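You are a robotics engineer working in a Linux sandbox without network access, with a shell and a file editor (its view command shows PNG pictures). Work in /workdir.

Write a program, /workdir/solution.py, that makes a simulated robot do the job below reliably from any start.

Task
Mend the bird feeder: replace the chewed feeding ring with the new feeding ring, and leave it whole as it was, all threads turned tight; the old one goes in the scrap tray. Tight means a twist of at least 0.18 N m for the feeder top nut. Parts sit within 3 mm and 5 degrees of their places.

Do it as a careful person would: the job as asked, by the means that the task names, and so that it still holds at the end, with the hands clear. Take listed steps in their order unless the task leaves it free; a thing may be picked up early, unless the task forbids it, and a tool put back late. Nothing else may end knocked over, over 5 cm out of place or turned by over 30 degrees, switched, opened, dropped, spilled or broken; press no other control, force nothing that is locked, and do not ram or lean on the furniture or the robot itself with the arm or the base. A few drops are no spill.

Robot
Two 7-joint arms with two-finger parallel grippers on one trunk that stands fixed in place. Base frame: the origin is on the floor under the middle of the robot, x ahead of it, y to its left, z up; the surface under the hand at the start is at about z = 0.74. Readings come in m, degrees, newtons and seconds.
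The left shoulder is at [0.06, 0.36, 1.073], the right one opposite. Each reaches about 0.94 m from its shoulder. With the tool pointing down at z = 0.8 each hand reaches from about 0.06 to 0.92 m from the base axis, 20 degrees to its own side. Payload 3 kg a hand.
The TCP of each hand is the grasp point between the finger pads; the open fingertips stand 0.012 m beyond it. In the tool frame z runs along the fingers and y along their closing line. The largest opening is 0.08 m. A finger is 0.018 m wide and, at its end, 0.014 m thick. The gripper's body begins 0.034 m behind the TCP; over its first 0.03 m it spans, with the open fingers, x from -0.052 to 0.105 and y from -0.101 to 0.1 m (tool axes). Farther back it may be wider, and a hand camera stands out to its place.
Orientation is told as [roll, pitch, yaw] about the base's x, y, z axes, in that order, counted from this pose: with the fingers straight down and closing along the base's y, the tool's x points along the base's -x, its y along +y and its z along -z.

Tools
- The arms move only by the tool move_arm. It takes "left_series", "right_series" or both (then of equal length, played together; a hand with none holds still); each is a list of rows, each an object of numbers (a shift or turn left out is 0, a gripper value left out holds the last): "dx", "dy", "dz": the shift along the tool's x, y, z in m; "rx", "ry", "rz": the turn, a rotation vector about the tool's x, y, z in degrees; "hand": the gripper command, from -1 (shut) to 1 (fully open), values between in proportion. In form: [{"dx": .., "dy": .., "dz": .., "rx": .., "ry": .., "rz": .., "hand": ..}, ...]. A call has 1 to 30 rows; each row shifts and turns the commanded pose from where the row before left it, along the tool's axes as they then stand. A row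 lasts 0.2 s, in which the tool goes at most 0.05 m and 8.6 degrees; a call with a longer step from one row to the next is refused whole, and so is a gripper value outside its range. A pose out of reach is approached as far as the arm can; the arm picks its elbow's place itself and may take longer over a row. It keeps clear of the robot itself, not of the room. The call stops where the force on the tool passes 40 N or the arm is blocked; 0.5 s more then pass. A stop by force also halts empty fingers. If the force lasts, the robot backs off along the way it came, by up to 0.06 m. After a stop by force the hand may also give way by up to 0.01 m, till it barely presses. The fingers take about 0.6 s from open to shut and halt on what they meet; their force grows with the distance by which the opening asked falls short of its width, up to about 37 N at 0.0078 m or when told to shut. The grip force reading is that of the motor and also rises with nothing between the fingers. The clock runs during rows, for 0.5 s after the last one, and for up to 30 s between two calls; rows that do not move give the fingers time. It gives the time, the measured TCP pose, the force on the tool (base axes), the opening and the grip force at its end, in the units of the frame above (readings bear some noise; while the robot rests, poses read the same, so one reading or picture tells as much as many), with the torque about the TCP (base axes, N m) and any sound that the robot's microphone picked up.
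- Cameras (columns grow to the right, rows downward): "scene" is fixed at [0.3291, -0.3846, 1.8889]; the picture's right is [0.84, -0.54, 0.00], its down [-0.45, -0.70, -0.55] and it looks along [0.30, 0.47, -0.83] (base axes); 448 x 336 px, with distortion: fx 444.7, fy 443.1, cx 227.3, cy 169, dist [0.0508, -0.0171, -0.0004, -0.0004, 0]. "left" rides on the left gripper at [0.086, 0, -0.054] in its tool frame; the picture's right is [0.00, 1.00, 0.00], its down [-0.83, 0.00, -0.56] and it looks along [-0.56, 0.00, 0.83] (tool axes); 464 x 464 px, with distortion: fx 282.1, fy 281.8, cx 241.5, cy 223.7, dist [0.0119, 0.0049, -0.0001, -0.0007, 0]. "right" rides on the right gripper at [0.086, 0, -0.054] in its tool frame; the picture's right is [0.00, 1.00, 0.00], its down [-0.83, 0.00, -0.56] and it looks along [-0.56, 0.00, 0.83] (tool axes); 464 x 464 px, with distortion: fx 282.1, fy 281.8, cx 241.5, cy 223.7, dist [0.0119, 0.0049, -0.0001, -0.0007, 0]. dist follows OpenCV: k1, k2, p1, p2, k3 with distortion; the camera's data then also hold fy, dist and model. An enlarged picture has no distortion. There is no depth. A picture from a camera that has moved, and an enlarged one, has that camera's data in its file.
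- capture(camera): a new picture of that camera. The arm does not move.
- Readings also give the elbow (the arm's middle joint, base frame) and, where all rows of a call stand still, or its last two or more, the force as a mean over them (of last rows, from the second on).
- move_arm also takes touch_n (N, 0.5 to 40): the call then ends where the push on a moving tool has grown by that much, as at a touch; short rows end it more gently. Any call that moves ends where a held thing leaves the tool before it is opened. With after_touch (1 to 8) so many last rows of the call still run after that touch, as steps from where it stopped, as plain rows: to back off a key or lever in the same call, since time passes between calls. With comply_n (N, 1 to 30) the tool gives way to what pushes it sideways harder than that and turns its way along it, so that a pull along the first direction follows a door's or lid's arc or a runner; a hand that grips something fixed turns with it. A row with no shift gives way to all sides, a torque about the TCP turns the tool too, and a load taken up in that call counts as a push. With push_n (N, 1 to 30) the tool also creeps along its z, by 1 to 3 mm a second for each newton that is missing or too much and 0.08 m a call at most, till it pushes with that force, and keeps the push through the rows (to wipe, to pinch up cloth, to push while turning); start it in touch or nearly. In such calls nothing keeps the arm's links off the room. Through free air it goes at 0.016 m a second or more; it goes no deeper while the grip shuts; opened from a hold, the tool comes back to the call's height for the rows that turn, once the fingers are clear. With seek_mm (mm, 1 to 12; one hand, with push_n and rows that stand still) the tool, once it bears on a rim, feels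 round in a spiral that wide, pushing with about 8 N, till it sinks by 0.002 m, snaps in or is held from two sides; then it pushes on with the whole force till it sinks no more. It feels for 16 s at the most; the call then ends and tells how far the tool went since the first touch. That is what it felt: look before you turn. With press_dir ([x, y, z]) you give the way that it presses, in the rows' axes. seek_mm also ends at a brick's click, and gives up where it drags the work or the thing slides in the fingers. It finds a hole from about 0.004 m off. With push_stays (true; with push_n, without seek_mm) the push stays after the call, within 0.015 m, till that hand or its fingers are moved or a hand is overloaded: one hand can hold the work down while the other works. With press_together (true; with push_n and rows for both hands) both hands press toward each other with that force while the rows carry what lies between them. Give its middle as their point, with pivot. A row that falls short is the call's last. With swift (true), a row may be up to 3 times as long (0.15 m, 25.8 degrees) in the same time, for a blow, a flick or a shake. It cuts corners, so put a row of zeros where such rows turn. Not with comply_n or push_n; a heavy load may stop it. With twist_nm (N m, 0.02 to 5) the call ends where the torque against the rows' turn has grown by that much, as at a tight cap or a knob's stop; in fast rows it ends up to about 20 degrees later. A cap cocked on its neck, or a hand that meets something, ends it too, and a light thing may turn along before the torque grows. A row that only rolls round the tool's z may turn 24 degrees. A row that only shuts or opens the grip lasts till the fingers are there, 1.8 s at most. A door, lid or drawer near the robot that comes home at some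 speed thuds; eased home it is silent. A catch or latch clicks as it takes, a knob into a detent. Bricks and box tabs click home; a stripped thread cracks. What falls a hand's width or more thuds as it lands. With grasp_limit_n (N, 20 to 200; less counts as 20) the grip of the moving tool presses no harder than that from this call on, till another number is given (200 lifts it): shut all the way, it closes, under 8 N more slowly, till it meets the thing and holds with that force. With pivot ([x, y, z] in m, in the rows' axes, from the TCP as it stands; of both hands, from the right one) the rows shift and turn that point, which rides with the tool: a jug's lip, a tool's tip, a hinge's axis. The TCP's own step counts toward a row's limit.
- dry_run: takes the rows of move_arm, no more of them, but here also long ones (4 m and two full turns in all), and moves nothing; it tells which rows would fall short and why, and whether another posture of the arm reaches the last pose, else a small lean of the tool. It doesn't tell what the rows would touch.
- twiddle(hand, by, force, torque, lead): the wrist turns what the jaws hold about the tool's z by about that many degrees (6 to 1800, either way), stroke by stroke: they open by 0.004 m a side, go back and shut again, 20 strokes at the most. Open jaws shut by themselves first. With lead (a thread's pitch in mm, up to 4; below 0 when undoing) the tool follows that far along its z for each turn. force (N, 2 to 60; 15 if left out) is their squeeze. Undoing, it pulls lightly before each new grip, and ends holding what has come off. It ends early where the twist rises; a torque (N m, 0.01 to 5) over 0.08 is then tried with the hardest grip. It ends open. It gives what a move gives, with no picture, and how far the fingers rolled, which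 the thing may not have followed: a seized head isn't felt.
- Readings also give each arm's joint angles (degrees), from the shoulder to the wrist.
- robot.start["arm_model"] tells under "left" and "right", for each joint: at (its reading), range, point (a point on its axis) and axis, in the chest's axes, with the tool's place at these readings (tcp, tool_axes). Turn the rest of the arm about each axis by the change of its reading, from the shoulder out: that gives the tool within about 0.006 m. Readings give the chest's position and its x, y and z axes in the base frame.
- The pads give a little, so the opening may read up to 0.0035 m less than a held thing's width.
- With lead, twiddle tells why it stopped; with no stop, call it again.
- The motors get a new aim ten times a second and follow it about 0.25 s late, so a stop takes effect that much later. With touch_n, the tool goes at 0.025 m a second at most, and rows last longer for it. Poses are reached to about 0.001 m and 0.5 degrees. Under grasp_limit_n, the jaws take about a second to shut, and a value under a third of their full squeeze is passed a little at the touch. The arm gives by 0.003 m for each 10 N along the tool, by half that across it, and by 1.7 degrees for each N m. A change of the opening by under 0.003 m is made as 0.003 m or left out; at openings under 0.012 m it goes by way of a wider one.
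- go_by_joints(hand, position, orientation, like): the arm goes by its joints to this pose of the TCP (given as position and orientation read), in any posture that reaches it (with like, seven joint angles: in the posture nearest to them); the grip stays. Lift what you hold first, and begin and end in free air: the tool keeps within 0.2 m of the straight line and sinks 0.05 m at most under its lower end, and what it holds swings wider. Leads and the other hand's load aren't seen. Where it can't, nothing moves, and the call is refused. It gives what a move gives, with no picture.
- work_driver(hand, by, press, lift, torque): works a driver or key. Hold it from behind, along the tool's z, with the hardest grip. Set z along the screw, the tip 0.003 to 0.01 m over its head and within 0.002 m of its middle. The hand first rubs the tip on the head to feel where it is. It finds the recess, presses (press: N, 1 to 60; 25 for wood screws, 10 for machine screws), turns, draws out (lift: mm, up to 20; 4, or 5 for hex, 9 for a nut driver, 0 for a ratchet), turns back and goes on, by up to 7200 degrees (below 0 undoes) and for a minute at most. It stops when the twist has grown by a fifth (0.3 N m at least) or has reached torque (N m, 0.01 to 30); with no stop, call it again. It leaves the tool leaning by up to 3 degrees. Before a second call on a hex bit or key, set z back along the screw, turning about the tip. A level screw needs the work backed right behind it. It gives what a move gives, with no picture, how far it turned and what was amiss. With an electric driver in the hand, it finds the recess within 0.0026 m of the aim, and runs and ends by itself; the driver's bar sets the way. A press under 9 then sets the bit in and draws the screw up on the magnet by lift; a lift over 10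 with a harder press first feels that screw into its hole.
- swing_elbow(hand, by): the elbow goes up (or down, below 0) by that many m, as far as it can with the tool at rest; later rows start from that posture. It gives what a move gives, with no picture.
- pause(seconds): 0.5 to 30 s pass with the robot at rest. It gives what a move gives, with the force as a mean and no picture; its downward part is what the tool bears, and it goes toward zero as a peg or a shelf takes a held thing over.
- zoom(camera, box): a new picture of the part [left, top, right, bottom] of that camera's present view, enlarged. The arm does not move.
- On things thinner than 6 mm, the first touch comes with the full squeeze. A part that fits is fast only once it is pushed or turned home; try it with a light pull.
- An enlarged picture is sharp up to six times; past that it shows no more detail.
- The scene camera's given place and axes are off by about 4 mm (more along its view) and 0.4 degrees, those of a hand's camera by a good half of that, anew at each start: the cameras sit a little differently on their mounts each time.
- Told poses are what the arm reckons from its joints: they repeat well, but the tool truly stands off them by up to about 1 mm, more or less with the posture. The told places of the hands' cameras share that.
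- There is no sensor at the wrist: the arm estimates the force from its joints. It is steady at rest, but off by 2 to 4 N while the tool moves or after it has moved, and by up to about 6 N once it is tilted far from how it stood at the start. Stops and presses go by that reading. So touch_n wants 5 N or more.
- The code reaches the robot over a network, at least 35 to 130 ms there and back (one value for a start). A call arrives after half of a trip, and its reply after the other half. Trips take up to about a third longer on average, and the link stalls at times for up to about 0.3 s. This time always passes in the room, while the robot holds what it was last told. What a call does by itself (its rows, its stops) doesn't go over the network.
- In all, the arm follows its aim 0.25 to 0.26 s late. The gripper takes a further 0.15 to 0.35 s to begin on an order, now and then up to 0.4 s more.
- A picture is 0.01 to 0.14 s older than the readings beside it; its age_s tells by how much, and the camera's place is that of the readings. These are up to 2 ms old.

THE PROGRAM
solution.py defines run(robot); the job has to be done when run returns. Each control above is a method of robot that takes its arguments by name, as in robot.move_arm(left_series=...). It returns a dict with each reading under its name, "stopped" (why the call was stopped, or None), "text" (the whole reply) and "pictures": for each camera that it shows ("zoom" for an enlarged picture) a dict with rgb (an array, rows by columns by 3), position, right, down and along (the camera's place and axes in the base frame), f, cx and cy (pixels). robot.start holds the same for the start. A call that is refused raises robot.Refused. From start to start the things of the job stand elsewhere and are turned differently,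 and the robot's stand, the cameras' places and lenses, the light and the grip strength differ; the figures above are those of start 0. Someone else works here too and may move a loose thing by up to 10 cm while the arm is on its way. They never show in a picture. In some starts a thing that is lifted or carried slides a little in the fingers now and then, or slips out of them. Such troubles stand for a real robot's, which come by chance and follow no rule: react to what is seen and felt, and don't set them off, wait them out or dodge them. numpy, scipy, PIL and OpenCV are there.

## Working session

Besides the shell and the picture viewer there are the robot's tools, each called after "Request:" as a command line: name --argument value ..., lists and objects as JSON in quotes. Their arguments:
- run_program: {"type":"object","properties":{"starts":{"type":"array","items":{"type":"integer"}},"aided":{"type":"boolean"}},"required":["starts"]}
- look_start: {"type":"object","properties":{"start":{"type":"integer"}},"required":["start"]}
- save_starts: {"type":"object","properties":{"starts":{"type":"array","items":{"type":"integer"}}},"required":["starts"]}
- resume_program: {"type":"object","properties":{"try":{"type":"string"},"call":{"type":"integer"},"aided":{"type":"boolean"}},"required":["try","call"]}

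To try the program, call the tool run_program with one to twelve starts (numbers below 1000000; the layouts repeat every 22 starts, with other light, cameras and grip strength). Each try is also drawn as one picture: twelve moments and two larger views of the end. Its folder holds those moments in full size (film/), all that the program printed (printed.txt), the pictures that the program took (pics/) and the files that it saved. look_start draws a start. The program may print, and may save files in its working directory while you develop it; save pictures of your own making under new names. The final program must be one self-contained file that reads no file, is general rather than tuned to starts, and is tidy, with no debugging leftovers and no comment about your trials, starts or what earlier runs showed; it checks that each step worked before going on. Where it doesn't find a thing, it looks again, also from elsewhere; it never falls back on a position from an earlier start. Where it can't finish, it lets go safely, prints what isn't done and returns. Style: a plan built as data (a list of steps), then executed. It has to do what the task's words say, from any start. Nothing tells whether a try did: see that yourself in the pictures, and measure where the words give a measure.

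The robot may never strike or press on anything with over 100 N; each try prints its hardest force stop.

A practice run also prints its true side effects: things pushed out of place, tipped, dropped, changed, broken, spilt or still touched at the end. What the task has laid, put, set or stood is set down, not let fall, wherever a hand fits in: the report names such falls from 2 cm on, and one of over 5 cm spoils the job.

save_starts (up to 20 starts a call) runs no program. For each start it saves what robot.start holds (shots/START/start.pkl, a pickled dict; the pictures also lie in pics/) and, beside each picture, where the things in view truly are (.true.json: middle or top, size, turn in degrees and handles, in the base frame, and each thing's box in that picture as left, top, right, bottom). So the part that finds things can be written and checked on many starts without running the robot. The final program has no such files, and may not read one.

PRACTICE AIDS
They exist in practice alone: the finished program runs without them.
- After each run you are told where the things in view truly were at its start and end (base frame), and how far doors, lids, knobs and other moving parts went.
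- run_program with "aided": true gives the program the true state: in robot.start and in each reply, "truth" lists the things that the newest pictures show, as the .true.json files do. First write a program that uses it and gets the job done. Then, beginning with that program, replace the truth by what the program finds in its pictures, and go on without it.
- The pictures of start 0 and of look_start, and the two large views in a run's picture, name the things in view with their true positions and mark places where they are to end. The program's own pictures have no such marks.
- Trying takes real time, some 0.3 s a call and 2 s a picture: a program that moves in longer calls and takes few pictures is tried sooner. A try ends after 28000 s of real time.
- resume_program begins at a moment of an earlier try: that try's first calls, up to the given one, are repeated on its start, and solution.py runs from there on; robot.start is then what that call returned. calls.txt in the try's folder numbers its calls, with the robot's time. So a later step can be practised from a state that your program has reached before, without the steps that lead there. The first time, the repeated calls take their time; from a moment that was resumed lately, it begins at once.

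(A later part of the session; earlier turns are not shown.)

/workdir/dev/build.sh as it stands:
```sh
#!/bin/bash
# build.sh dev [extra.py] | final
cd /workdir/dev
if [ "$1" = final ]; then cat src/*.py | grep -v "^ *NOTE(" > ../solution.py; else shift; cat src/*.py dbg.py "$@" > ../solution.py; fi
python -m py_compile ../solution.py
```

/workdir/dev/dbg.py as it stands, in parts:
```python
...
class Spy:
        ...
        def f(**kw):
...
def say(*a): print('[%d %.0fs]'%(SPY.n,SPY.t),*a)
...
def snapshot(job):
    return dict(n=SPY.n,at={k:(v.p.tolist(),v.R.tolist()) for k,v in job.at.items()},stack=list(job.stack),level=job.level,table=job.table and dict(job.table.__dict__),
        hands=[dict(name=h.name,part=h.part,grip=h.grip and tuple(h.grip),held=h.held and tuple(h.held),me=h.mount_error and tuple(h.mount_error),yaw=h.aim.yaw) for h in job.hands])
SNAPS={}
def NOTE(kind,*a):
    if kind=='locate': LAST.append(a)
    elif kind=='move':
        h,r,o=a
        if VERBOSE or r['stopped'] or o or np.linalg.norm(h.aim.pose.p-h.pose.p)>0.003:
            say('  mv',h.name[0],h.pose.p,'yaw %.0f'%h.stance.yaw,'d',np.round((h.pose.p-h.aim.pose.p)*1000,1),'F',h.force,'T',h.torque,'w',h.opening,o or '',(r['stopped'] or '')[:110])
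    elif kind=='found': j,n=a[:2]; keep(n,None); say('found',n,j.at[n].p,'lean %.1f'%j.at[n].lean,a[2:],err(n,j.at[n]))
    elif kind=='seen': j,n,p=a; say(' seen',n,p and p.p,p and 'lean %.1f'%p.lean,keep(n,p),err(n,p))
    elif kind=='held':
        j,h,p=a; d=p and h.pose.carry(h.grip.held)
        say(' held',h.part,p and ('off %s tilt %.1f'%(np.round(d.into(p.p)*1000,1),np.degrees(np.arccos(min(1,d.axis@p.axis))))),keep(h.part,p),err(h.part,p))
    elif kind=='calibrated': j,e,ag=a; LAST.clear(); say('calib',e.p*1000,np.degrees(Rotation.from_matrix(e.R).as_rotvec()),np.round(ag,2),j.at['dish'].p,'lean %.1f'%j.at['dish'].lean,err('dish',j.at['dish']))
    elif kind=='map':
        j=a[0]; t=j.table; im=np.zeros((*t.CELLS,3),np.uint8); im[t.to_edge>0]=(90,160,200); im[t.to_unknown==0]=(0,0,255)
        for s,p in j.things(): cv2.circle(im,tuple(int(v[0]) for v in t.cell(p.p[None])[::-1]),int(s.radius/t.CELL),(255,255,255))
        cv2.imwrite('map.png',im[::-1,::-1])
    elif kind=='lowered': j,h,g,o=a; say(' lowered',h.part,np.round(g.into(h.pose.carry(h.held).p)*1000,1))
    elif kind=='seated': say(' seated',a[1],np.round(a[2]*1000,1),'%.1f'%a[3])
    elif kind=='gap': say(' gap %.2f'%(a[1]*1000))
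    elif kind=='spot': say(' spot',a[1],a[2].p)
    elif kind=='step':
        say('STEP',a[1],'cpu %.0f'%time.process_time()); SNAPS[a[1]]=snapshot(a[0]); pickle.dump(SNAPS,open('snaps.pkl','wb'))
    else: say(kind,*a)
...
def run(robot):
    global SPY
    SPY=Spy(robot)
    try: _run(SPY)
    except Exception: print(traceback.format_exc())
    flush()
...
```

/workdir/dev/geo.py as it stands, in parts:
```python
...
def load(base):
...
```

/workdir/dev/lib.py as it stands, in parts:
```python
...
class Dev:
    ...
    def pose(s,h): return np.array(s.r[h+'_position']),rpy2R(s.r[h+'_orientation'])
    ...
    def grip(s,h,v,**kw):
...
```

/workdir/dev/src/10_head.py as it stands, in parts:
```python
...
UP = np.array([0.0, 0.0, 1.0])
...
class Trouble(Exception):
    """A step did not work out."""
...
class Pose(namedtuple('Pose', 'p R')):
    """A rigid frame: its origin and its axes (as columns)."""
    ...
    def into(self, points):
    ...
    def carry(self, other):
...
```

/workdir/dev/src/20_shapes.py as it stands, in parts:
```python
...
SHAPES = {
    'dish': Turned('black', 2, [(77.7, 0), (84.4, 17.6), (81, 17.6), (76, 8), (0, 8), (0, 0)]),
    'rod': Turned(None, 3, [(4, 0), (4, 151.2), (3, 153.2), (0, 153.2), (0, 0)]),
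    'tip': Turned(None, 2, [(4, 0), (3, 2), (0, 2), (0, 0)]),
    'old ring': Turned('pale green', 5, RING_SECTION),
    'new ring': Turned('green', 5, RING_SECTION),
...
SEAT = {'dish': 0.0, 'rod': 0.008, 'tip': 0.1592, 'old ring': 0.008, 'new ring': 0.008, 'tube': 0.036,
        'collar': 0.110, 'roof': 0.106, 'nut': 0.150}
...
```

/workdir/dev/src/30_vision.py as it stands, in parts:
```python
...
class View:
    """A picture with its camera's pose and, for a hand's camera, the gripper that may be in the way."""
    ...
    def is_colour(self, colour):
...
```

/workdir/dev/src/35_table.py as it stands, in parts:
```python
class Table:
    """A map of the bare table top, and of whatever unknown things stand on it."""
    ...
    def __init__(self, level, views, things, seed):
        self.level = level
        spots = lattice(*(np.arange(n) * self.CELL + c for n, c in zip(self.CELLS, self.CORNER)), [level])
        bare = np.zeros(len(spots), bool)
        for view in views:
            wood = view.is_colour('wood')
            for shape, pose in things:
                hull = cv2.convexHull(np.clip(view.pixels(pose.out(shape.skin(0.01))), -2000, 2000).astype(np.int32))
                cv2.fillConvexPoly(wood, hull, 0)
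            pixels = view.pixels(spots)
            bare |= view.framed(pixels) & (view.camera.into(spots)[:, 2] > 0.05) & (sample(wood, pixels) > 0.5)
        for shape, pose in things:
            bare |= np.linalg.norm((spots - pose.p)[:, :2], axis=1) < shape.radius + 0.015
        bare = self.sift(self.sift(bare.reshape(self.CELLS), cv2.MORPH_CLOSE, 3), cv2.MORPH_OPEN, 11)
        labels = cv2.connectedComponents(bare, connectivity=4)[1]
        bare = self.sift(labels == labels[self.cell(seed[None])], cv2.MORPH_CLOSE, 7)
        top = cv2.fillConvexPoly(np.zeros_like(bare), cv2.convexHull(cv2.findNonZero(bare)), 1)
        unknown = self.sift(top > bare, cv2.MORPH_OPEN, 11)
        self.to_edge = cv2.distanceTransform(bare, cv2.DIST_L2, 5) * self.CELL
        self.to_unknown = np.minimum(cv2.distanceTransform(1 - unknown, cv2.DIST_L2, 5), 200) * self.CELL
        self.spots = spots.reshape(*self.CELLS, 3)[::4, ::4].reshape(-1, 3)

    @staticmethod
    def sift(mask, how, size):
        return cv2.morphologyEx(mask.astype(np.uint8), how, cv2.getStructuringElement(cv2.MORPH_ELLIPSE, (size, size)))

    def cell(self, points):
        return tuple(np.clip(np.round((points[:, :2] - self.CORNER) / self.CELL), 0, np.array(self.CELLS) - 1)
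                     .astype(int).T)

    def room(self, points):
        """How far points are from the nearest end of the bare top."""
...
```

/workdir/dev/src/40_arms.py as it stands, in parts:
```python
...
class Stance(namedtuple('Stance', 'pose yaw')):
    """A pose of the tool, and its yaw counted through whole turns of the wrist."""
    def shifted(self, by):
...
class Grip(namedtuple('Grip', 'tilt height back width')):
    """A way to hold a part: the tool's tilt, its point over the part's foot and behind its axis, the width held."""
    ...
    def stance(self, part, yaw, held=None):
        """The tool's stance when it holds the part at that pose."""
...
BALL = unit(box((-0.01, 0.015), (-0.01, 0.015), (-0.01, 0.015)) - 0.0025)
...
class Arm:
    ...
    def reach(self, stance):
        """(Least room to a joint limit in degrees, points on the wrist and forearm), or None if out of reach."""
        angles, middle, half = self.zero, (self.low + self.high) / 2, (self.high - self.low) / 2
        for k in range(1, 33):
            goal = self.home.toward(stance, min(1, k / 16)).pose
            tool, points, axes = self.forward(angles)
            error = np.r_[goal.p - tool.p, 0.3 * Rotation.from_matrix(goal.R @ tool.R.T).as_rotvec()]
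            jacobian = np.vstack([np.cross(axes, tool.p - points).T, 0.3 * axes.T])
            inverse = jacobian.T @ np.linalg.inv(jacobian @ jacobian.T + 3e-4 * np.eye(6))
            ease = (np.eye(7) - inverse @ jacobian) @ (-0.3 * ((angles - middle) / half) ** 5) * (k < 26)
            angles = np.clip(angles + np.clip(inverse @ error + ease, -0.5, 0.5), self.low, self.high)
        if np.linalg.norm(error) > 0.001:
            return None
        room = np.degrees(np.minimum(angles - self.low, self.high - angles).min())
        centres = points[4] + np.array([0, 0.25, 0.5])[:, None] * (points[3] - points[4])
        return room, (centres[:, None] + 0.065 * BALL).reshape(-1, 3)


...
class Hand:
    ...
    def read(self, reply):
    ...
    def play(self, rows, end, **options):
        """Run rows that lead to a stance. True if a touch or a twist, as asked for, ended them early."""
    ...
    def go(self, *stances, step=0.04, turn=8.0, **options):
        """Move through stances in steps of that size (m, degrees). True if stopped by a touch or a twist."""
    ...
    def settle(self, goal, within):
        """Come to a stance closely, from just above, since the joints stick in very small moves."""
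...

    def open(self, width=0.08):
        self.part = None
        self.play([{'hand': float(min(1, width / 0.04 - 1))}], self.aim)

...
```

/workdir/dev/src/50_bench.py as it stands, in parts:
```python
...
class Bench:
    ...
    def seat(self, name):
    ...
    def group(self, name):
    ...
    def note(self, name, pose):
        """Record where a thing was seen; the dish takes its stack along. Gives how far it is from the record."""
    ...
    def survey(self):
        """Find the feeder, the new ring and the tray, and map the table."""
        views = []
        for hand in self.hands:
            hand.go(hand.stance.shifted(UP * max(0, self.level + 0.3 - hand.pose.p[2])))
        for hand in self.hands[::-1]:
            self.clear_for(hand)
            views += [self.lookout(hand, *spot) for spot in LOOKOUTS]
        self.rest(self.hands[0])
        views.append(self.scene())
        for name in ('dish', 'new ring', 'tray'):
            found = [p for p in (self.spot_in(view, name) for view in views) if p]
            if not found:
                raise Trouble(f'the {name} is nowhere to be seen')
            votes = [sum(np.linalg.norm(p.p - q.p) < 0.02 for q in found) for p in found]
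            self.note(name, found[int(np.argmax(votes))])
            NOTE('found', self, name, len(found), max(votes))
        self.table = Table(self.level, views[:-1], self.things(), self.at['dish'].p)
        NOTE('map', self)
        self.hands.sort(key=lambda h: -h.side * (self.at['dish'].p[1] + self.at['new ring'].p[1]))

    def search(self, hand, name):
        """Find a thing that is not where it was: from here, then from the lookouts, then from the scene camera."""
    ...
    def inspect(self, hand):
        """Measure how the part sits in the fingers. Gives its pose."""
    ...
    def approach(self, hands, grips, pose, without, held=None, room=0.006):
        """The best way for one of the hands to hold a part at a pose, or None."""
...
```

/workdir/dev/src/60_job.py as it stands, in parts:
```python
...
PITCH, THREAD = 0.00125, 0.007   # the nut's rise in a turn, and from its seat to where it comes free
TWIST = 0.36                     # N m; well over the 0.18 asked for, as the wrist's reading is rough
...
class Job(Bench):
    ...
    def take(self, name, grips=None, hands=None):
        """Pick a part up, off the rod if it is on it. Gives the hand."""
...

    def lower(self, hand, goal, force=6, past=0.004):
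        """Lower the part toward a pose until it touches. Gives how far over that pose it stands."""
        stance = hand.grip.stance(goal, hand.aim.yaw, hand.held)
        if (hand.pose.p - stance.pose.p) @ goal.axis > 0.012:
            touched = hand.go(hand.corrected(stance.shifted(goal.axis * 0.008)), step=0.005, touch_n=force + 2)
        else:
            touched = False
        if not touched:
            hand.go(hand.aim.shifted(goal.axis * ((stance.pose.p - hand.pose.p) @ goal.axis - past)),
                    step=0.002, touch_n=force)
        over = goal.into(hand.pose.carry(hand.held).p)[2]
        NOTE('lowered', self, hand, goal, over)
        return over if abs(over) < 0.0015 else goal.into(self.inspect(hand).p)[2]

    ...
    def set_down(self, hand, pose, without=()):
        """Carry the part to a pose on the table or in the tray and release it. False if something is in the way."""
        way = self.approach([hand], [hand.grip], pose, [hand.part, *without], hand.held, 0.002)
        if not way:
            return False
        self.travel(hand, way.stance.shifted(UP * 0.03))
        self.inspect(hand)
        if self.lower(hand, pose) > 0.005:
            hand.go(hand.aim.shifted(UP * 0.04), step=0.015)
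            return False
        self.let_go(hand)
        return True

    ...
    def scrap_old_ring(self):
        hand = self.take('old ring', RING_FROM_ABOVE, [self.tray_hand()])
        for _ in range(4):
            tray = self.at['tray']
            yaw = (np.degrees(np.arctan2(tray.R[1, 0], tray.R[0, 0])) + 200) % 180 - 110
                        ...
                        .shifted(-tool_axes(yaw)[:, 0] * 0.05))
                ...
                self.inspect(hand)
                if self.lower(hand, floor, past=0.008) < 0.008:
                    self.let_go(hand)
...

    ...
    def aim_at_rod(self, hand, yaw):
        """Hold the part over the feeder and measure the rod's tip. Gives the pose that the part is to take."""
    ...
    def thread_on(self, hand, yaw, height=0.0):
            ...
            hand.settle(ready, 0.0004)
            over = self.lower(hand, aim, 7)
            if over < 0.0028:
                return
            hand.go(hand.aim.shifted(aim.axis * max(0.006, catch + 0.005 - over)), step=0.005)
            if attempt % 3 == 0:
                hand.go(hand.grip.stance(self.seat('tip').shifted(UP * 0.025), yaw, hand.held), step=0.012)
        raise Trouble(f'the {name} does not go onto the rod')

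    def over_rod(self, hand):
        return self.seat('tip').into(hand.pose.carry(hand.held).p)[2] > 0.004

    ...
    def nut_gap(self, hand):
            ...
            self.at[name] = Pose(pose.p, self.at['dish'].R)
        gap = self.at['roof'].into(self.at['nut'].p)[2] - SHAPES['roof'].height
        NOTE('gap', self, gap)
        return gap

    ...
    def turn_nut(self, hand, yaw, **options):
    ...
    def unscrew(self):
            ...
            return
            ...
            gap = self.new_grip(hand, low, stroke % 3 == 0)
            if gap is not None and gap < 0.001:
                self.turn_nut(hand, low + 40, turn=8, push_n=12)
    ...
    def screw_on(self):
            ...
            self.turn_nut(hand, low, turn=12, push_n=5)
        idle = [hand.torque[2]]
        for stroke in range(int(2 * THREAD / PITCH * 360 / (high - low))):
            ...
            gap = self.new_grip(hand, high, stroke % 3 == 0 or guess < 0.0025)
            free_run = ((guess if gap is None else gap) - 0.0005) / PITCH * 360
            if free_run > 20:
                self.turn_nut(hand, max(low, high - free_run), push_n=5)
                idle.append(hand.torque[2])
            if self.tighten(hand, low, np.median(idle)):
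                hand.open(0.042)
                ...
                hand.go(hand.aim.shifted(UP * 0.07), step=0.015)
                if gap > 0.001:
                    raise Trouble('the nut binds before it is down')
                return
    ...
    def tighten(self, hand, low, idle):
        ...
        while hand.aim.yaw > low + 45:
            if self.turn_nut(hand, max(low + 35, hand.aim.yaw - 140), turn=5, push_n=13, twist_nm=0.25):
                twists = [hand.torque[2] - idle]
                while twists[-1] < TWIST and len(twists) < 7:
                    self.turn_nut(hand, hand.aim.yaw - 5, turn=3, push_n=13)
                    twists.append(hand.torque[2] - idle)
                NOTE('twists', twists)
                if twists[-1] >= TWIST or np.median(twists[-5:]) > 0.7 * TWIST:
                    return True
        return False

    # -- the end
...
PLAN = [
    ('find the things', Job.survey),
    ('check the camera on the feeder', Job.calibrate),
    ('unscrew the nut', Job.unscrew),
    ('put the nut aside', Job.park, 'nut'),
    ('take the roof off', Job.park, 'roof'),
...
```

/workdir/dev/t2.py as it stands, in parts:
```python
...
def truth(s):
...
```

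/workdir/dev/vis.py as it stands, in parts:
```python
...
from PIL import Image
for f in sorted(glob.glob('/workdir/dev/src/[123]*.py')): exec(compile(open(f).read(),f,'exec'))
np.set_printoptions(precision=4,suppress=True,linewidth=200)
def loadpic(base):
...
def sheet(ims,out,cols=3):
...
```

View /tmp/a.png

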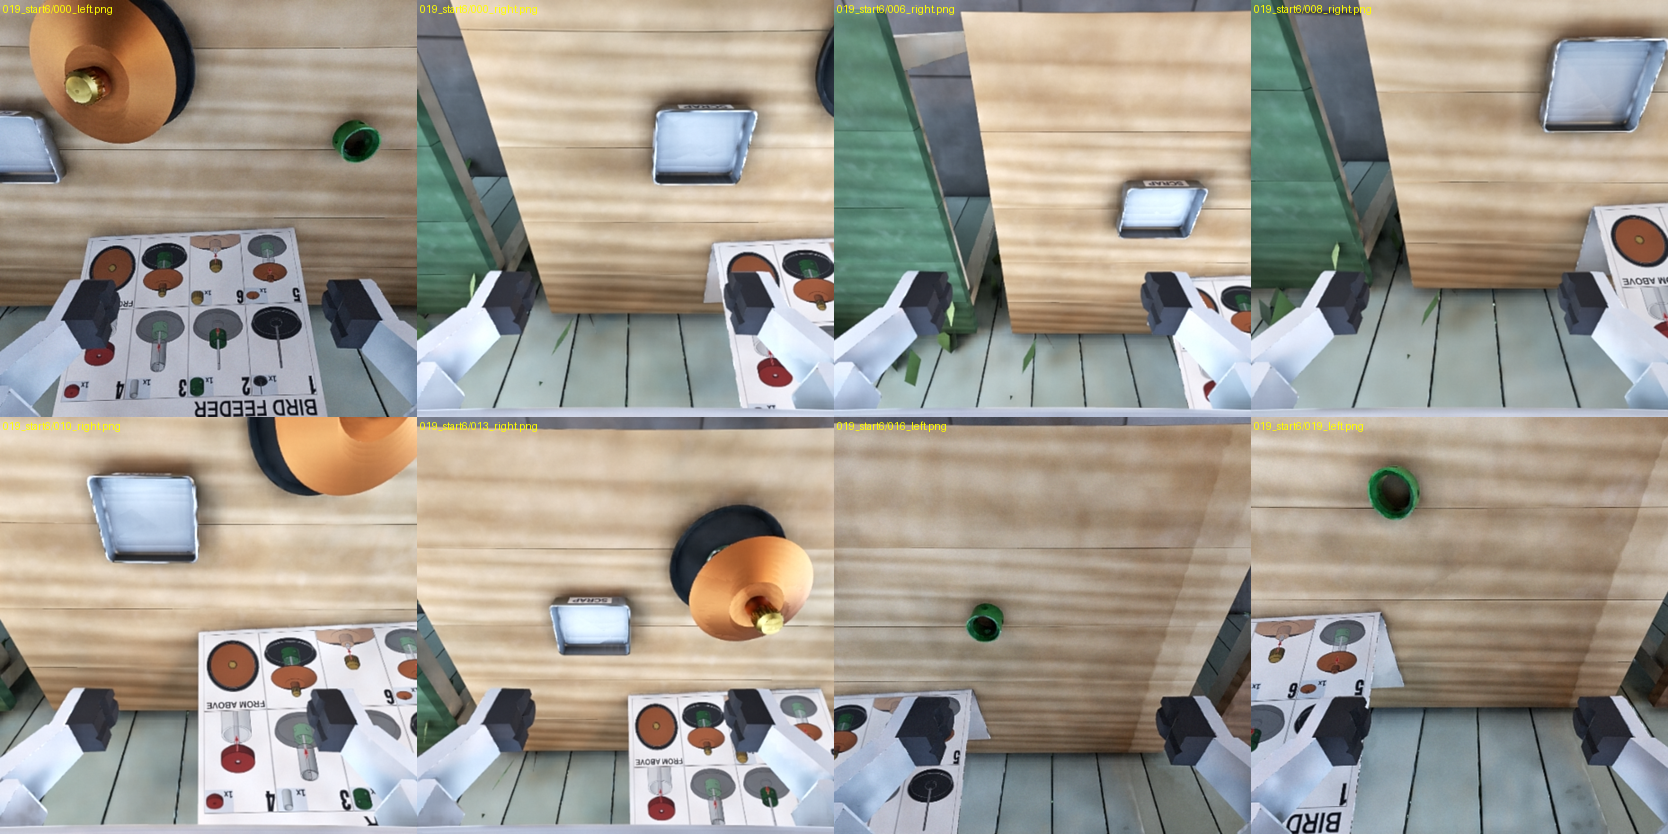

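```bash
cd /workdir/dev; cat > mkres.py <<'EOF'
"""mkres.py TRY 'step title' [last title] -> res.py (dev harness to resume at a step)"""
import sys,pickle,zlib,base64,re,glob
import numpy as np
t,title=sys.argv[1:3]; last=sys.argv[3] if len(sys.argv)>3 else None
snaps=pickle.load(open(f'/workdir/runs/{t}/snaps.pkl','rb'))
title=[k for k in snaps if title in k][0]; s=snaps[title]
if 'start' not in s:
    st=pickle.load(open('/workdir/shots/%s/start.pkl'%re.search(r'start(\d+)',t).group(1),'rb')); st.pop('truth',None)
    for p in st['pictures'].values(): p['rgb']=np.zeros_like(p['rgb'])
    s['start']=st
blob=base64.b85encode(zlib.compress(pickle.dumps(s))).decode()
open('res.py','w').write(f'''
import zlib,base64
S=pickle.loads(zlib.decompress(base64.b85decode({blob!r})))
_Job=Job
def restore(robot):
    now=robot.start; robot.start=S['start']; job=_Job(robot); robot.n=S['n']
    job.at={{k:Pose(np.array(p),np.array(R)) for k,(p,R) in S['at'].items()}}; job.stack=S['stack']; job.level=S['level']
    job.table=Table.__new__(Table); job.table.__dict__.update(S['table'])
    job.__dict__.update(S.get('more',{{}}))
    job.hands=[next(h for h in job.hands if h.name==d['name']) for d in S['hands']]
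    for h,d in zip(job.hands,S['hands']):
        h.part=d['part']; h.grip=d['grip'] and Grip(*d['grip']); h.held=d['held'] and Pose(*d['held']); h.mount_error=d['me'] and Pose(*d['me'])
        h.aim=Stance(h.pose,d['yaw']); h.read(now); h.aim=Stance(Pose(*d['aim']),d['yaw']) if 'aim' in d else h.stance
    return job
_k=[i for i,p in enumerate(PLAN) if p[0]=={title!r}][0]
_l=[i for i,p in enumerate(PLAN) if {last!r} and {last!r} in p[0]]
PLAN[:]=PLAN[_k:(_l[0]+1 if _l else None)]
class _Maker:
    def __call__(s,robot): return restore(robot)
    def __getattr__(s,k): return getattr(_Job,k)
Job=_Maker()
''')
print('resume',t,'call',s['n'],title)
EOF
python - <<'EOF'
import re
p='/workdir/dev/dbg.py'; s=open(p).read()
s=s.replace("yaw=h.aim.yaw) for h in job.hands])","yaw=h.aim.yaw,aim=tuple(h.aim.pose)) for h in job.hands],\n        start=START,more={k:v for k,v in job.__dict__.items() if isinstance(v,(float,int,str,bool))})")
s=s.replace("    global SPY\n    SPY=Spy(robot)\n","""    global SPY,START
    SPY=Spy(robot)
    START=S['start'] if 'S' in globals() else {**{k:v for k,v in robot.start.items() if k!='truth'},'pictures':{k:{**p,'rgb':np.broadcast_to(np.uint8(0),p['rgb'].shape)} for k,p in robot.start['pictures'].items()}}
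""")
s=s.replace("(r['stopped'] or '')[:110])","(r['stopped'] or '').replace('the commanded pose is now the measured one','').replace('the force on the tool changed by as much as was asked','TOUCH').replace('the torque grew by the amount asked','TWIST')[:260])")
open(p,'w').write(s)
EOF
cat > x2.py <<'EOF'

def exp(job):
    name='tube'; hand=job.take(name)
    way=job.approach([hand],[hand.grip],job.seat(name),[*job.stack,name],hand.held,0.002); yaw=way.stance.yaw
    goal=job.aim_at_rod(hand,yaw)
    hand.go(hand.grip.stance(goal.shifted(UP*0.03),yaw,hand.held),step=0.012)
    for off in ([0,0,0],[0.002,0,0],[0,-0.002,0],[-0.0015,0.0015,0],[0.0015,0.0025,0]):
        aim=goal.shifted(np.array(off))
        hand.settle(hand.grip.stance(aim.shifted(UP*0.013),yaw,hand.held),0.001)
        over=job.lower(hand,aim,7)
        if over>0.003:
            r=job.robot.move_arm(left_series=[{}]*3,push_n=7,seek_mm=4,press_dir=(hand.pose.R.T@-UP).tolist())
            hand.read(r); hand.aim=hand.stance
            say('seek',off,r['stopped'],r['text'][:700].split('\n')[0:3],hand.force)
            say(' at',goal.into(hand.pose.carry(hand.held).p)*1000)
            p=job.inspect(hand)
        say('dish',SPY.truth['bird feeder dish'])
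        hand.go(hand.aim.shifted(UP*0.016),step=0.004)
PLAN[:]=[('exp',exp)]
EOF
python mkres.py 019_start6 'put the tube on'; ./build.sh dev res.py x2.py
```

```text
resume 019_start6 call 211 put the tube on
```

Request:
resume_program --try "019_start6" --call 211 --aided true

```text
start 6: the program ran to its end; ended at 433 s after 43 calls; force stops 0; side effects: feeder tube is still touched; picture: runs/020_start6/film.png
truly, at the start (base frame, m): bird feeder dish middle [0.483, -0.02, 0.821], turned -128.0 degrees; new feeding ring middle [0.587, 0.307, 0.758], turned -93.0 degrees; seed tube middle [0.483, -0.02, 0.816], turned -128.0 degrees; feeder roof middle [0.483, -0.02, 0.868], turned -128.0 degrees; feeder top nut middle [0.483, -0.02, 0.902], turned -128.0 degrees; chewed feeding ring middle [0.483, -0.02, 0.766], turned -128.0 degrees; feeder scrap top [0.6, -0.23, 0.744], turned -90.0 degrees; scrap tray middle [0.6, -0.23, 0.755], turned -90.0 degrees; bird feeder leaflet middle [0.882, 0.045, 0.873], turned -86.0 degrees
truly, at the end (base frame, m): bird feeder dish middle [0.483, -0.02, 0.821], turned -128.0 degrees; new feeding ring middle [0.484, -0.019, 0.766], turned -84.0 degrees; seed tube middle [0.487, -0.018, 0.833], turned -128.0 degrees; tube collar middle [0.42, -0.252, 0.749], turned -126.0 degrees; feeder roof middle [0.439, 0.189, 0.762], turned -128.0 degrees; feeder top nut middle [0.4, -0.151, 0.752], turned -149.0 degrees; chewed feeding ring middle [0.597, -0.23, 0.762], turned -137.0 degrees; feeder scrap top [0.6, -0.23, 0.744], turned -90.0 degrees; scrap tray middle [0.6, -0.23, 0.755], turned -90.0 degrees; bird feeder leaflet middle [0.882, 0.045, 0.873], turned -86.0 degrees
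n: [0.1, 64.9, 110.2]'] [2.5 2.2 1.2]
[238 394s]  at [-0.0038  0.8825 -0.7915]
[239 394s]  held tube off [ 0.4  0.1 -0.2] tilt 0.4 0.92/1.00 err [-0.6  1.   0.9] tilt 0 yaw -128.0
[239 394s] dish {'name': 'bird feeder dish', 'centre': [0.483, -0.02, 0.821], 'size': [0.166, 0.17, 0.161], 'yaw': -128.0, 'tilt': 0, 'foot_top_z': [0.74, 0.901]}
[242 398s]   mv l [ 0.4824 -0.0136  0.8494] yaw 110 d [ 0.3  0.4 -0.3] F [ 3.9  2.8 -0.8] T [ 0.02  0.19 -0.34] w 0.0465 {'touch_n': 9} 
[243 399s]   mv l [ 0.4826 -0.0135  0.8479] yaw 110 d [ 0.5  0.5 10.5] F [3.5 5.9 0.1] T [-0.12  0.03 -0.52] w 0.0465 {'touch_n': 7} stopped in row 4 (left hand): TOUCH; the commanded pose now lies on the row's line, as far along as the tool got
[243 399s]  lowered tube [0.2 0.9 6.8]
[244 399s]  held tube off [-0.   0.1  0.1] tilt 0.3 0.95/1.00 err [-0.5  0.5  0.9] tilt 1 yaw -128.0
[245 416s] seek [-0.0015, 0.0015, 0] None ['clock: 416.4', 'left_position: [0.4834, -0.0139, 0.8479]', 'left_orientation: [-0.5, 64.4, 109.7]'] [3.6 3.6 3.5]
[245 416s]  at [-0.202   1.6073  7.0675]
[246 416s]  held tube off [0.5 0.2 0. ] tilt 0.1 0.95/1.00 err [0.2 0.5 0.9] tilt 1 yaw -128.0
[246 416s] dish {'name': 'bird feeder dish', 'centre': [0.483, -0.02, 0.821], 'size': [0.166, 0.17, 0.161], 'yaw': -128.0, 'tilt': 0, 'foot_top_z': [0.74, 0.901]}
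[249 420s]   mv l [ 0.4854 -0.0128  0.8491] yaw 110 d [ 0.1  0.  -0.1] F [3.6 2.9 0.9] T [ 0.16  0.22 -0.39] w 0.0465 {'touch_n': 9} 
[250 422s]   mv l [ 0.4854 -0.0132  0.8479] yaw 110 d [ 0.1 -0.4 10.9] F [ 3.9  4.3 -0.3] T [-0.07  0.13 -0.48] w 0.0465 {'touch_n': 7} stopped in row 4 (left hand): TOUCH; the commanded pose now lies on the row's line, as far along as the tool got
[250 422s]  lowered tube [ 0.3 -0.3  7. ]
[251 422s]  held tube off [ 0.5 -0.4 -0.2] tilt 0.1 0.92/1.00 err [-0.3  1.2  0.7] tilt 0 yaw -128.0
[252 432s] seek [0.0015, 0.0025, 0] stopped in row 3 (left hand): it sank and bears again, or is held from two sides; the commanded pose is now the measured one ['clock: 431.7', 'left_position: [0.4867, -0.0139, 0.8403]', 'left_orientation: [5.5, 65.7, 114.9]'] [1.8 4.  0.8]
[252 432s]  at [ 1.3178 -0.0481 -0.6557]
[253 432s]  held tube off [ 1.1 -0.3  0.2] tilt 0.7 0.95/1.00 0.95/1.00 err [0.  0.9 0.6] tilt 2 yaw -128.0
[253 432s] dish {'name': 'bird feeder dish', 'centre': [0.483, -0.02, 0.821], 'size': [0.166, 0.17, 0.161], 'yaw': -128.0, 'tilt': 0, 'foot_top_z': [0.74, 0.901]}
The feeder is mended and the chewed ring is in the scrap tray.
```

```bash
cd /workdir; grep -E "seek|  at |lowered|dish" runs/020_start6/printed.txt | cut -c1-330
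```

```text
[225 375s]  lowered tube [-0.2  0.  -1. ]
[225 375s] dish {'name': 'bird feeder dish', 'centre': [0.483, -0.02, 0.821], 'size': [0.166, 0.17, 0.161], 'yaw': -128.0, 'tilt': 0, 'foot_top_z': [0.74, 0.901]}
[229 380s]  lowered tube [-0.8 -0.2  7.1]
[231 384s] seek [0.002, 0, 0] stopped in row 3 (left hand): it sank and bears again, or is held from two sides; the commanded pose is now the measured one ['clock: 384.0', 'left_position: [0.485, -0.0133, 0.8404]', 'left_orientation: [2.9, 65.5, 112.5]'] [3.9 3.1 1.2]
[231 384s]  at [ 0.5292  0.6848 -0.7745]
[232 384s] dish {'name': 'bird feeder dish', 'centre': [0.483, -0.02, 0.821], 'size': [0.166, 0.17, 0.161], 'yaw': -128.0, 'tilt': 0, 'foot_top_z': [0.74, 0.901]}
[236 389s]  lowered tube [0.3 0.4 7. ]
[238 394s] seek [0, -0.002, 0] stopped in row 3 (left hand): it sank and bears again, or is held from two sides; the commanded pose is now the measured one ['clock: 394.0', 'left_position: [0.4836, -0.0143, 0.8401]', 'left_orientation: [0.1, 64.9, 110.2]'] [2.5 2.2 1.2]
[238 394s]  at [-0.0038  0.8825 -0.7915]
[239 394s] dish {'name': 'bird feeder dish', 'centre': [0.483, -0.02, 0.821], 'size': [0.166, 0.17, 0.161], 'yaw': -128.0, 'tilt': 0, 'foot_top_z': [0.74, 0.901]}
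[243 399s]  lowered tube [0.2 0.9 6.8]
[245 416s] seek [-0.0015, 0.0015, 0] None ['clock: 416.4', 'left_position: [0.4834, -0.0139, 0.8479]', 'left_orientation: [-0.5, 64.4, 109.7]'] [3.6 3.6 3.5]
[245 416s]  at [-0.202   1.6073  7.0675]
[246 416s] dish {'name': 'bird feeder dish', 'centre': [0.483, -0.02, 0.821], 'size': [0.166, 0.17, 0.161], 'yaw': -128.0, 'tilt': 0, 'foot_top_z': [0.74, 0.901]}
[250 422s]  lowered tube [ 0.3 -0.3  7. ]
[252 432s] seek [0.0015, 0.0025, 0] stopped in row 3 (left hand): it sank and bears again, or is held from two sides; the commanded pose is now the measured one ['clock: 431.7', 'left_position: [0.4867, -0.0139, 0.8403]', 'left_orientation: [5.5, 65.7, 114.9]'] [1.8 4.  0.8]
[252 432s]  at [ 1.3178 -0.0481 -0.6557]
[253 432s] dish {'name': 'bird feeder dish', 'centre': [0.483, -0.02, 0.821], 'size': [0.166, 0.17, 0.161], 'yaw': -128.0, 'tilt': 0, 'foot_top_z': [0.74, 0.901]}
```

```bash
cd /workdir/dev; python - <<'EOF'
def sub(f,a,b):
    p='/workdir/dev/src/'+f; s=open(p).read(); assert s.count(a)==1,(f,a,s.count(a)); open(p,'w').write(s.replace(a,b))
sub('35_table.py',"""            wood = view.is_colour('wood')
""","""            _, patches, sizes, _ = cv2.connectedComponentsWithStats(self.sift(view.is_colour('wood'), cv2.MORPH_OPEN, 5))
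            wood = ((patches > 0) & (sizes[patches, cv2.CC_STAT_AREA] > 0.04 * patches.size)).astype(np.float32)
""")
sub('40_arms.py',"""        centres = points[4] + np.array([0, 0.25, 0.5])[:, None] * (points[3] - points[4])
        return room, (centres[:, None] + 0.065 * BALL).reshape(-1, 3)
""","""        forearm = points[4] + np.array([0, 0.25, 0.5])[:, None] * (points[3] - points[4])
        centres = np.vstack([forearm, points[4] + 0.06 * axes[5], points[4] - 0.06 * axes[5]])
        return room, (centres[:, None] + 0.065 * BALL).reshape(-1, 3)
""")
sub('40_arms.py',"""    def open(self, width=0.08):""","""    def feel_in(self, direction):
        \"\"\"Press the part, which bears on a rim, that way and feel round for the opening.\"\"\"
        self.play([{}] * 3, self.aim, push_n=7, seek_mm=3, press_dir=(direction @ self.pose.R).tolist())
        self.aim = self.stance

    def open(self, width=0.08):""")
sub('50_bench.py',"""            votes = [sum(np.linalg.norm(p.p - q.p) < 0.02 for q in found) for p in found]
            self.note(name, found[int(np.argmax(votes))])
            NOTE('found', self, name, len(found), max(votes))
""","""            spread = [sum(min(0.02, np.linalg.norm(p.p - q.p)) for q in found) for p in found]
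            self.note(name, found[int(np.argmin(spread))])
            NOTE('found', self, name, len(found), round(min(spread), 3))
""")
sub('60_job.py',"""            over = self.lower(hand, aim, 7)
            if over < 0.0028:
                return
""","""            over = self.lower(hand, aim, 7)
            if over > 0.0028 and abs(over - catch) < 0.004:
                hand.feel_in(-aim.axis)
                over = aim.into(self.inspect(hand).p)[2]
                NOTE('felt', over)
                if 0.0028 < over < catch - 0.004:
                    over = self.lower(hand, aim, 7)
            if over < 0.0028:
                return
""")
sub('60_job.py',"""        gap = self.at['roof'].into(self.at['nut'].p)[2] - SHAPES['roof'].height
""","""        gap = self.at['roof'].into(self.at['nut'].p)[2] - (SEAT['nut'] - SEAT['roof'])
""")
sub('60_job.py',"""            free_run = ((guess if gap is None else gap) - 0.0005) / PITCH * 360
            if free_run > 20:
                self.turn_nut(hand, max(low, high - free_run), push_n=5)
                idle.append(hand.torque[2])
""","""            free_run = ((guess if gap is None else gap) - 0.001) / PITCH * 360
            if free_run > 20 and not self.turn_nut(hand, max(low, high - free_run), push_n=5, twist_nm=0.3):
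                idle.append(hand.torque[2])
""")
sub('60_job.py',"""                twists = [hand.torque[2] - idle]
                while twists[-1] < TWIST and len(twists) < 7:
                    self.turn_nut(hand, hand.aim.yaw - 5, turn=3, push_n=13)
                    twists.append(hand.torque[2] - idle)
                NOTE('twists', twists)
                if twists[-1] >= TWIST or np.median(twists[-5:]) > 0.7 * TWIST:
                    return True
        return False
""","""                twists = [0.0]
                while sum(twists[-2:]) / 2 < TWIST and len(twists) < 8:
                    self.turn_nut(hand, hand.aim.yaw - 4, turn=3, push_n=13)
                    twists.append(hand.torque[2] - idle)
                NOTE('twists', np.round(twists, 2))
                if sum(twists[-2:]) / 2 >= TWIST or np.median(twists[-5:]) > 0.75 * TWIST:
                    return True
        return False
""")
sub('60_job.py',"""            if self.turn_nut(hand, max(low + 35, hand.aim.yaw - 140), turn=5, push_n=13, twist_nm=0.25):
""","""            stopped = self.turn_nut(hand, max(low + 35, hand.aim.yaw - 140), turn=5, push_n=13, twist_nm=0.25)
            if stopped or hand.torque[2] - idle > 0.25:
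""")
sub('60_job.py',"""                if gap > 0.001:
                    raise Trouble('the nut binds""","""                if gap > 0.0012:
                    raise Trouble('the nut binds""")
sub('60_job.py',"if gap is not None and gap < 0.001:","if gap is not None and gap < 0.0012:")
sub('60_job.py',"idle = [hand.torque[2]]","idle = [0.0]")
EOF
cat > t4.py <<'EOF'
# rebuild the table map of tries offline
import glob,sys,pickle
from vis import *
out=[]
for t in sys.argv[1:]:
    d='/workdir/runs/'+t; s=pickle.load(open(d+'/snaps.pkl','rb'))['check the camera on the feeder']
    at={k:Pose(np.array(p),np.array(R)) for k,(p,R) in s['at'].items()}
    fs=[f for f in sorted(glob.glob(d+'/pics/*_left.json')+glob.glob(d+'/pics/*_right.json')) if '/000' not in f][:8]
    views=[View(loadpic(f[:-5])) for f in fs]
    T=Table(0.74,views,[(SHAPES[k],p) for k,p in at.items()],at['dish'].p)
    im=np.zeros((*T.CELLS,3),np.uint8); im[T.to_edge>0]=(200,160,90); im[T.to_unknown==0]=(255,0,0)
    for k,p in at.items(): cv2.circle(im,tuple(int(v[0]) for v in T.cell(p.p[None])[::-1]),int(SHAPES[k].radius/T.CELL),(255,255,255))
    out.append(cv2.resize(im[::-1,::-1],None,fx=2,fy=2,interpolation=0))
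sheet(out,'/tmp/a.png',3)
EOF
python t4.py 019_start6 019_start3 018_start0 018_start18
```

```text
(no output)
```

View /tmp/a.png

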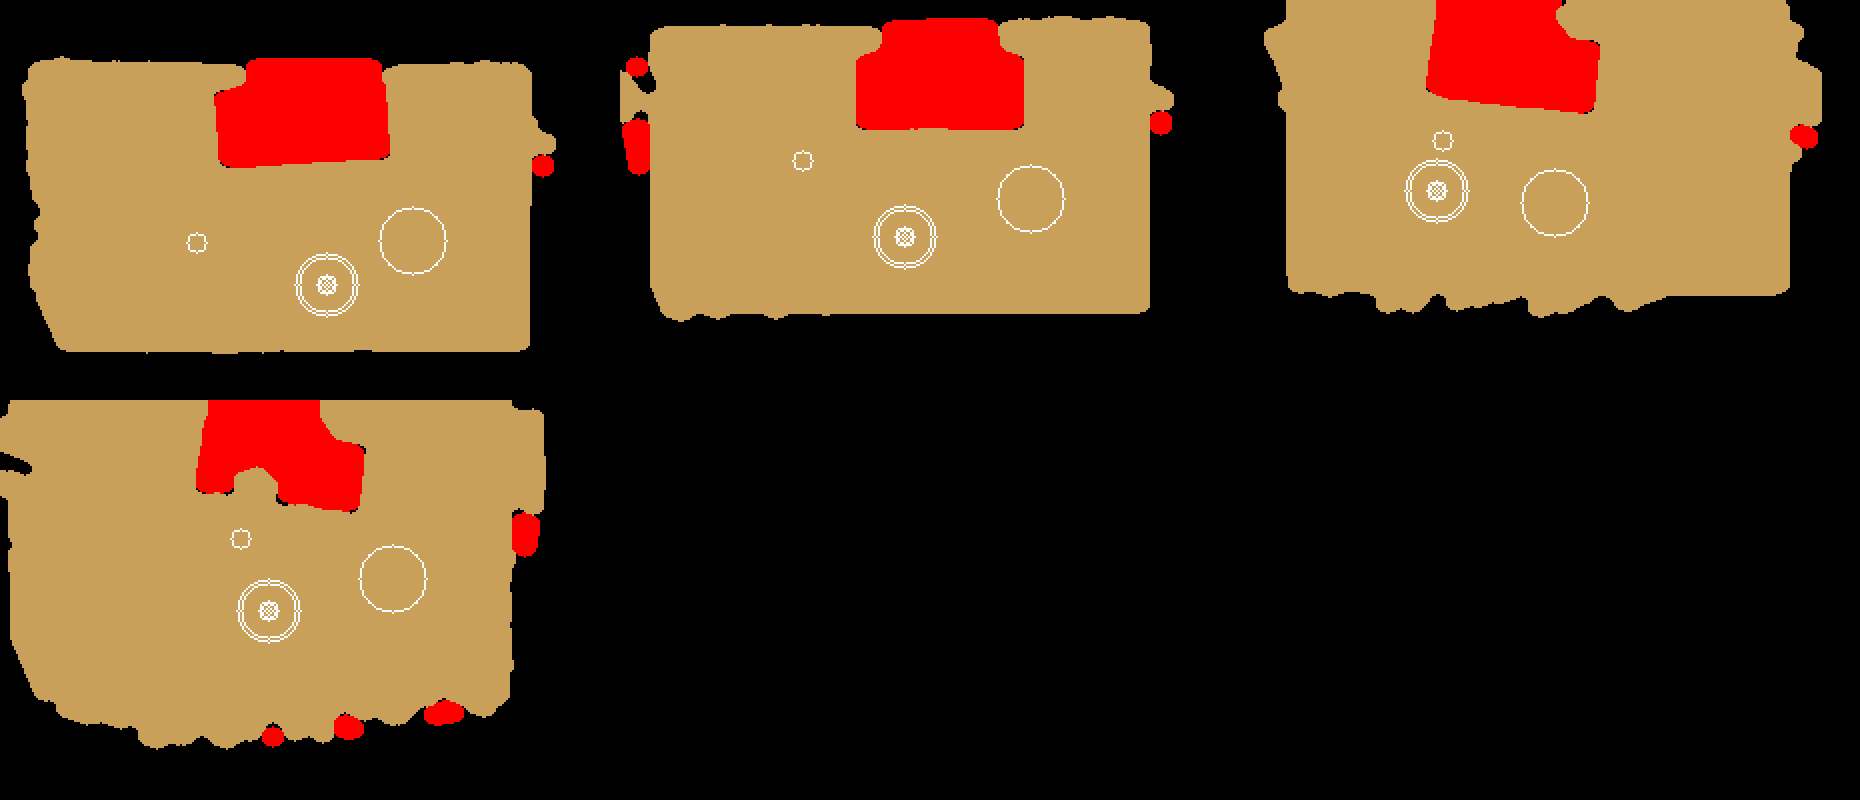

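```bash
cd /workdir/dev; cat > t5.py <<'EOF'
import glob,sys,pickle
from vis import *
out=[]
for t in sys.argv[1:]:
    d='/workdir/runs/'+t
    fs=[f for f in sorted(glob.glob(d+'/pics/*_left.json')+glob.glob(d+'/pics/*_right.json')) if '/000' not in f][:8]
    for f in [fs[i] for i in (0,3,4,7)]:
        v=View(loadpic(f[:-5])); im=v.rgb.astype(np.uint8).copy()
        cs,_=cv2.findContours(v.is_colour('wood').astype(np.uint8),cv2.RETR_LIST,cv2.CHAIN_APPROX_NONE); cv2.drawContours(im,cs,-1,(0,255,255),1)
        out.append(im)
sheet(out,'/tmp/a.png',4)
EOF
python t5.py 018_start0 018_start18
```

```text
(no output)
```

View /tmp/a.png

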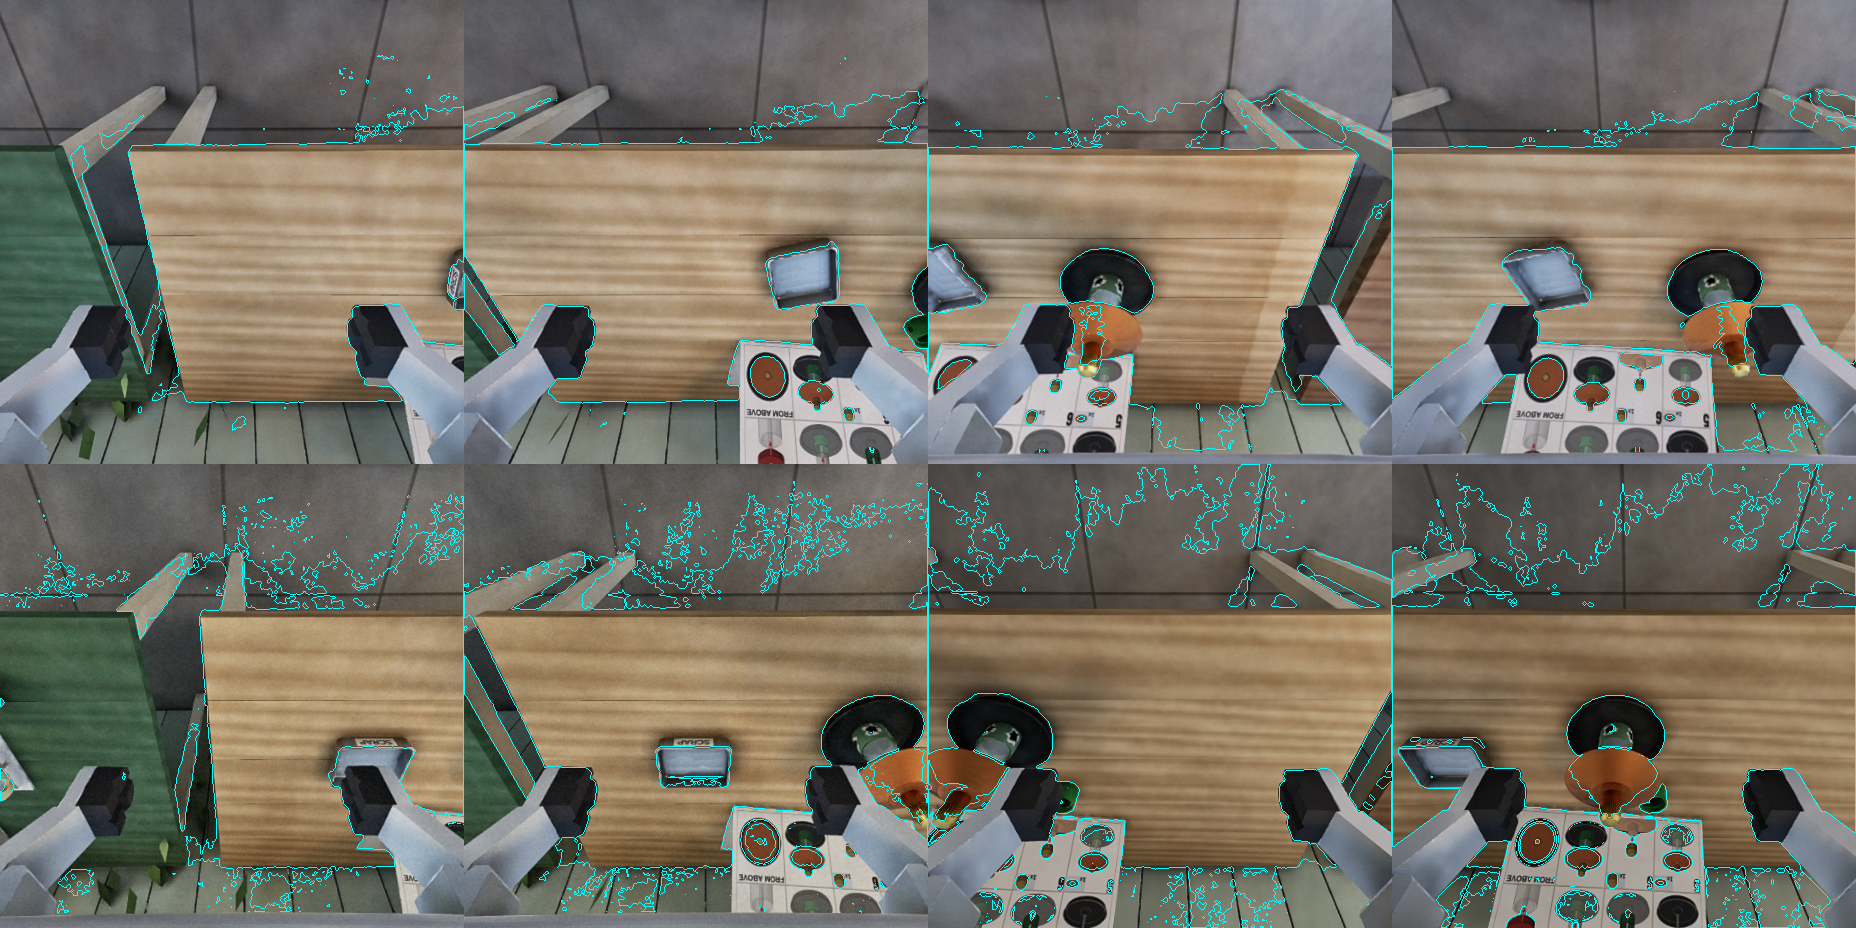

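```bash
cd /workdir/dev; cat > ed.py <<'EOF'
def sub(f,a,b):
    p='/workdir/dev/src/'+f; s=open(p).read(); assert s.count(a)==1,(f,a,s.count(a)); open(p,'w').write(s.replace(a,b))
EOF
python - <<'EOF'
from ed import sub
sub('35_table.py',"""            _, patches, sizes, _ = cv2.connectedComponentsWithStats(self.sift(view.is_colour('wood'), cv2.MORPH_OPEN, 5))
            wood = ((patches > 0) & (sizes[patches, cv2.CC_STAT_AREA] > 0.04 * patches.size)).astype(np.float32)
""","""            wood = self.top_in(view)
""")
sub('35_table.py',"""    @staticmethod
    def sift(""","""    def top_in(self, view):
        \"\"\"Large patches of full wood colour; floor and wall are paler, and printed pictures are small.\"\"\"
        wood, saturation = view.is_colour('wood') > 0, view.hsv[..., 1]
        wood &= saturation > 0.6 * np.percentile(np.append(saturation[wood], 0), 75)
        _, patches, sizes, _ = cv2.connectedComponentsWithStats(self.sift(wood, cv2.MORPH_OPEN, 5))
        return ((patches > 0) & (sizes[patches, cv2.CC_STAT_AREA] > 0.04 * patches.size)).astype(np.float32)

    @staticmethod
    def sift(""")
sub('60_job.py',"def lower(self, hand, goal, force=6, past=0.004):","def lower(self, hand, goal, force=6):")
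sub('60_job.py',"@ goal.axis - past)),","@ goal.axis - 0.009)),")
sub('60_job.py',"if self.lower(hand, pose) > 0.005:","if abs(self.lower(hand, pose)) > 0.006:")
sub('60_job.py',"self.lower(hand, floor, past=0.008) < 0.008","self.lower(hand, floor) < 0.008")
EOF
python t4.py 019_start6 019_start3 018_start0 018_start18; ./build.sh dev
```

```text
(no output)
```

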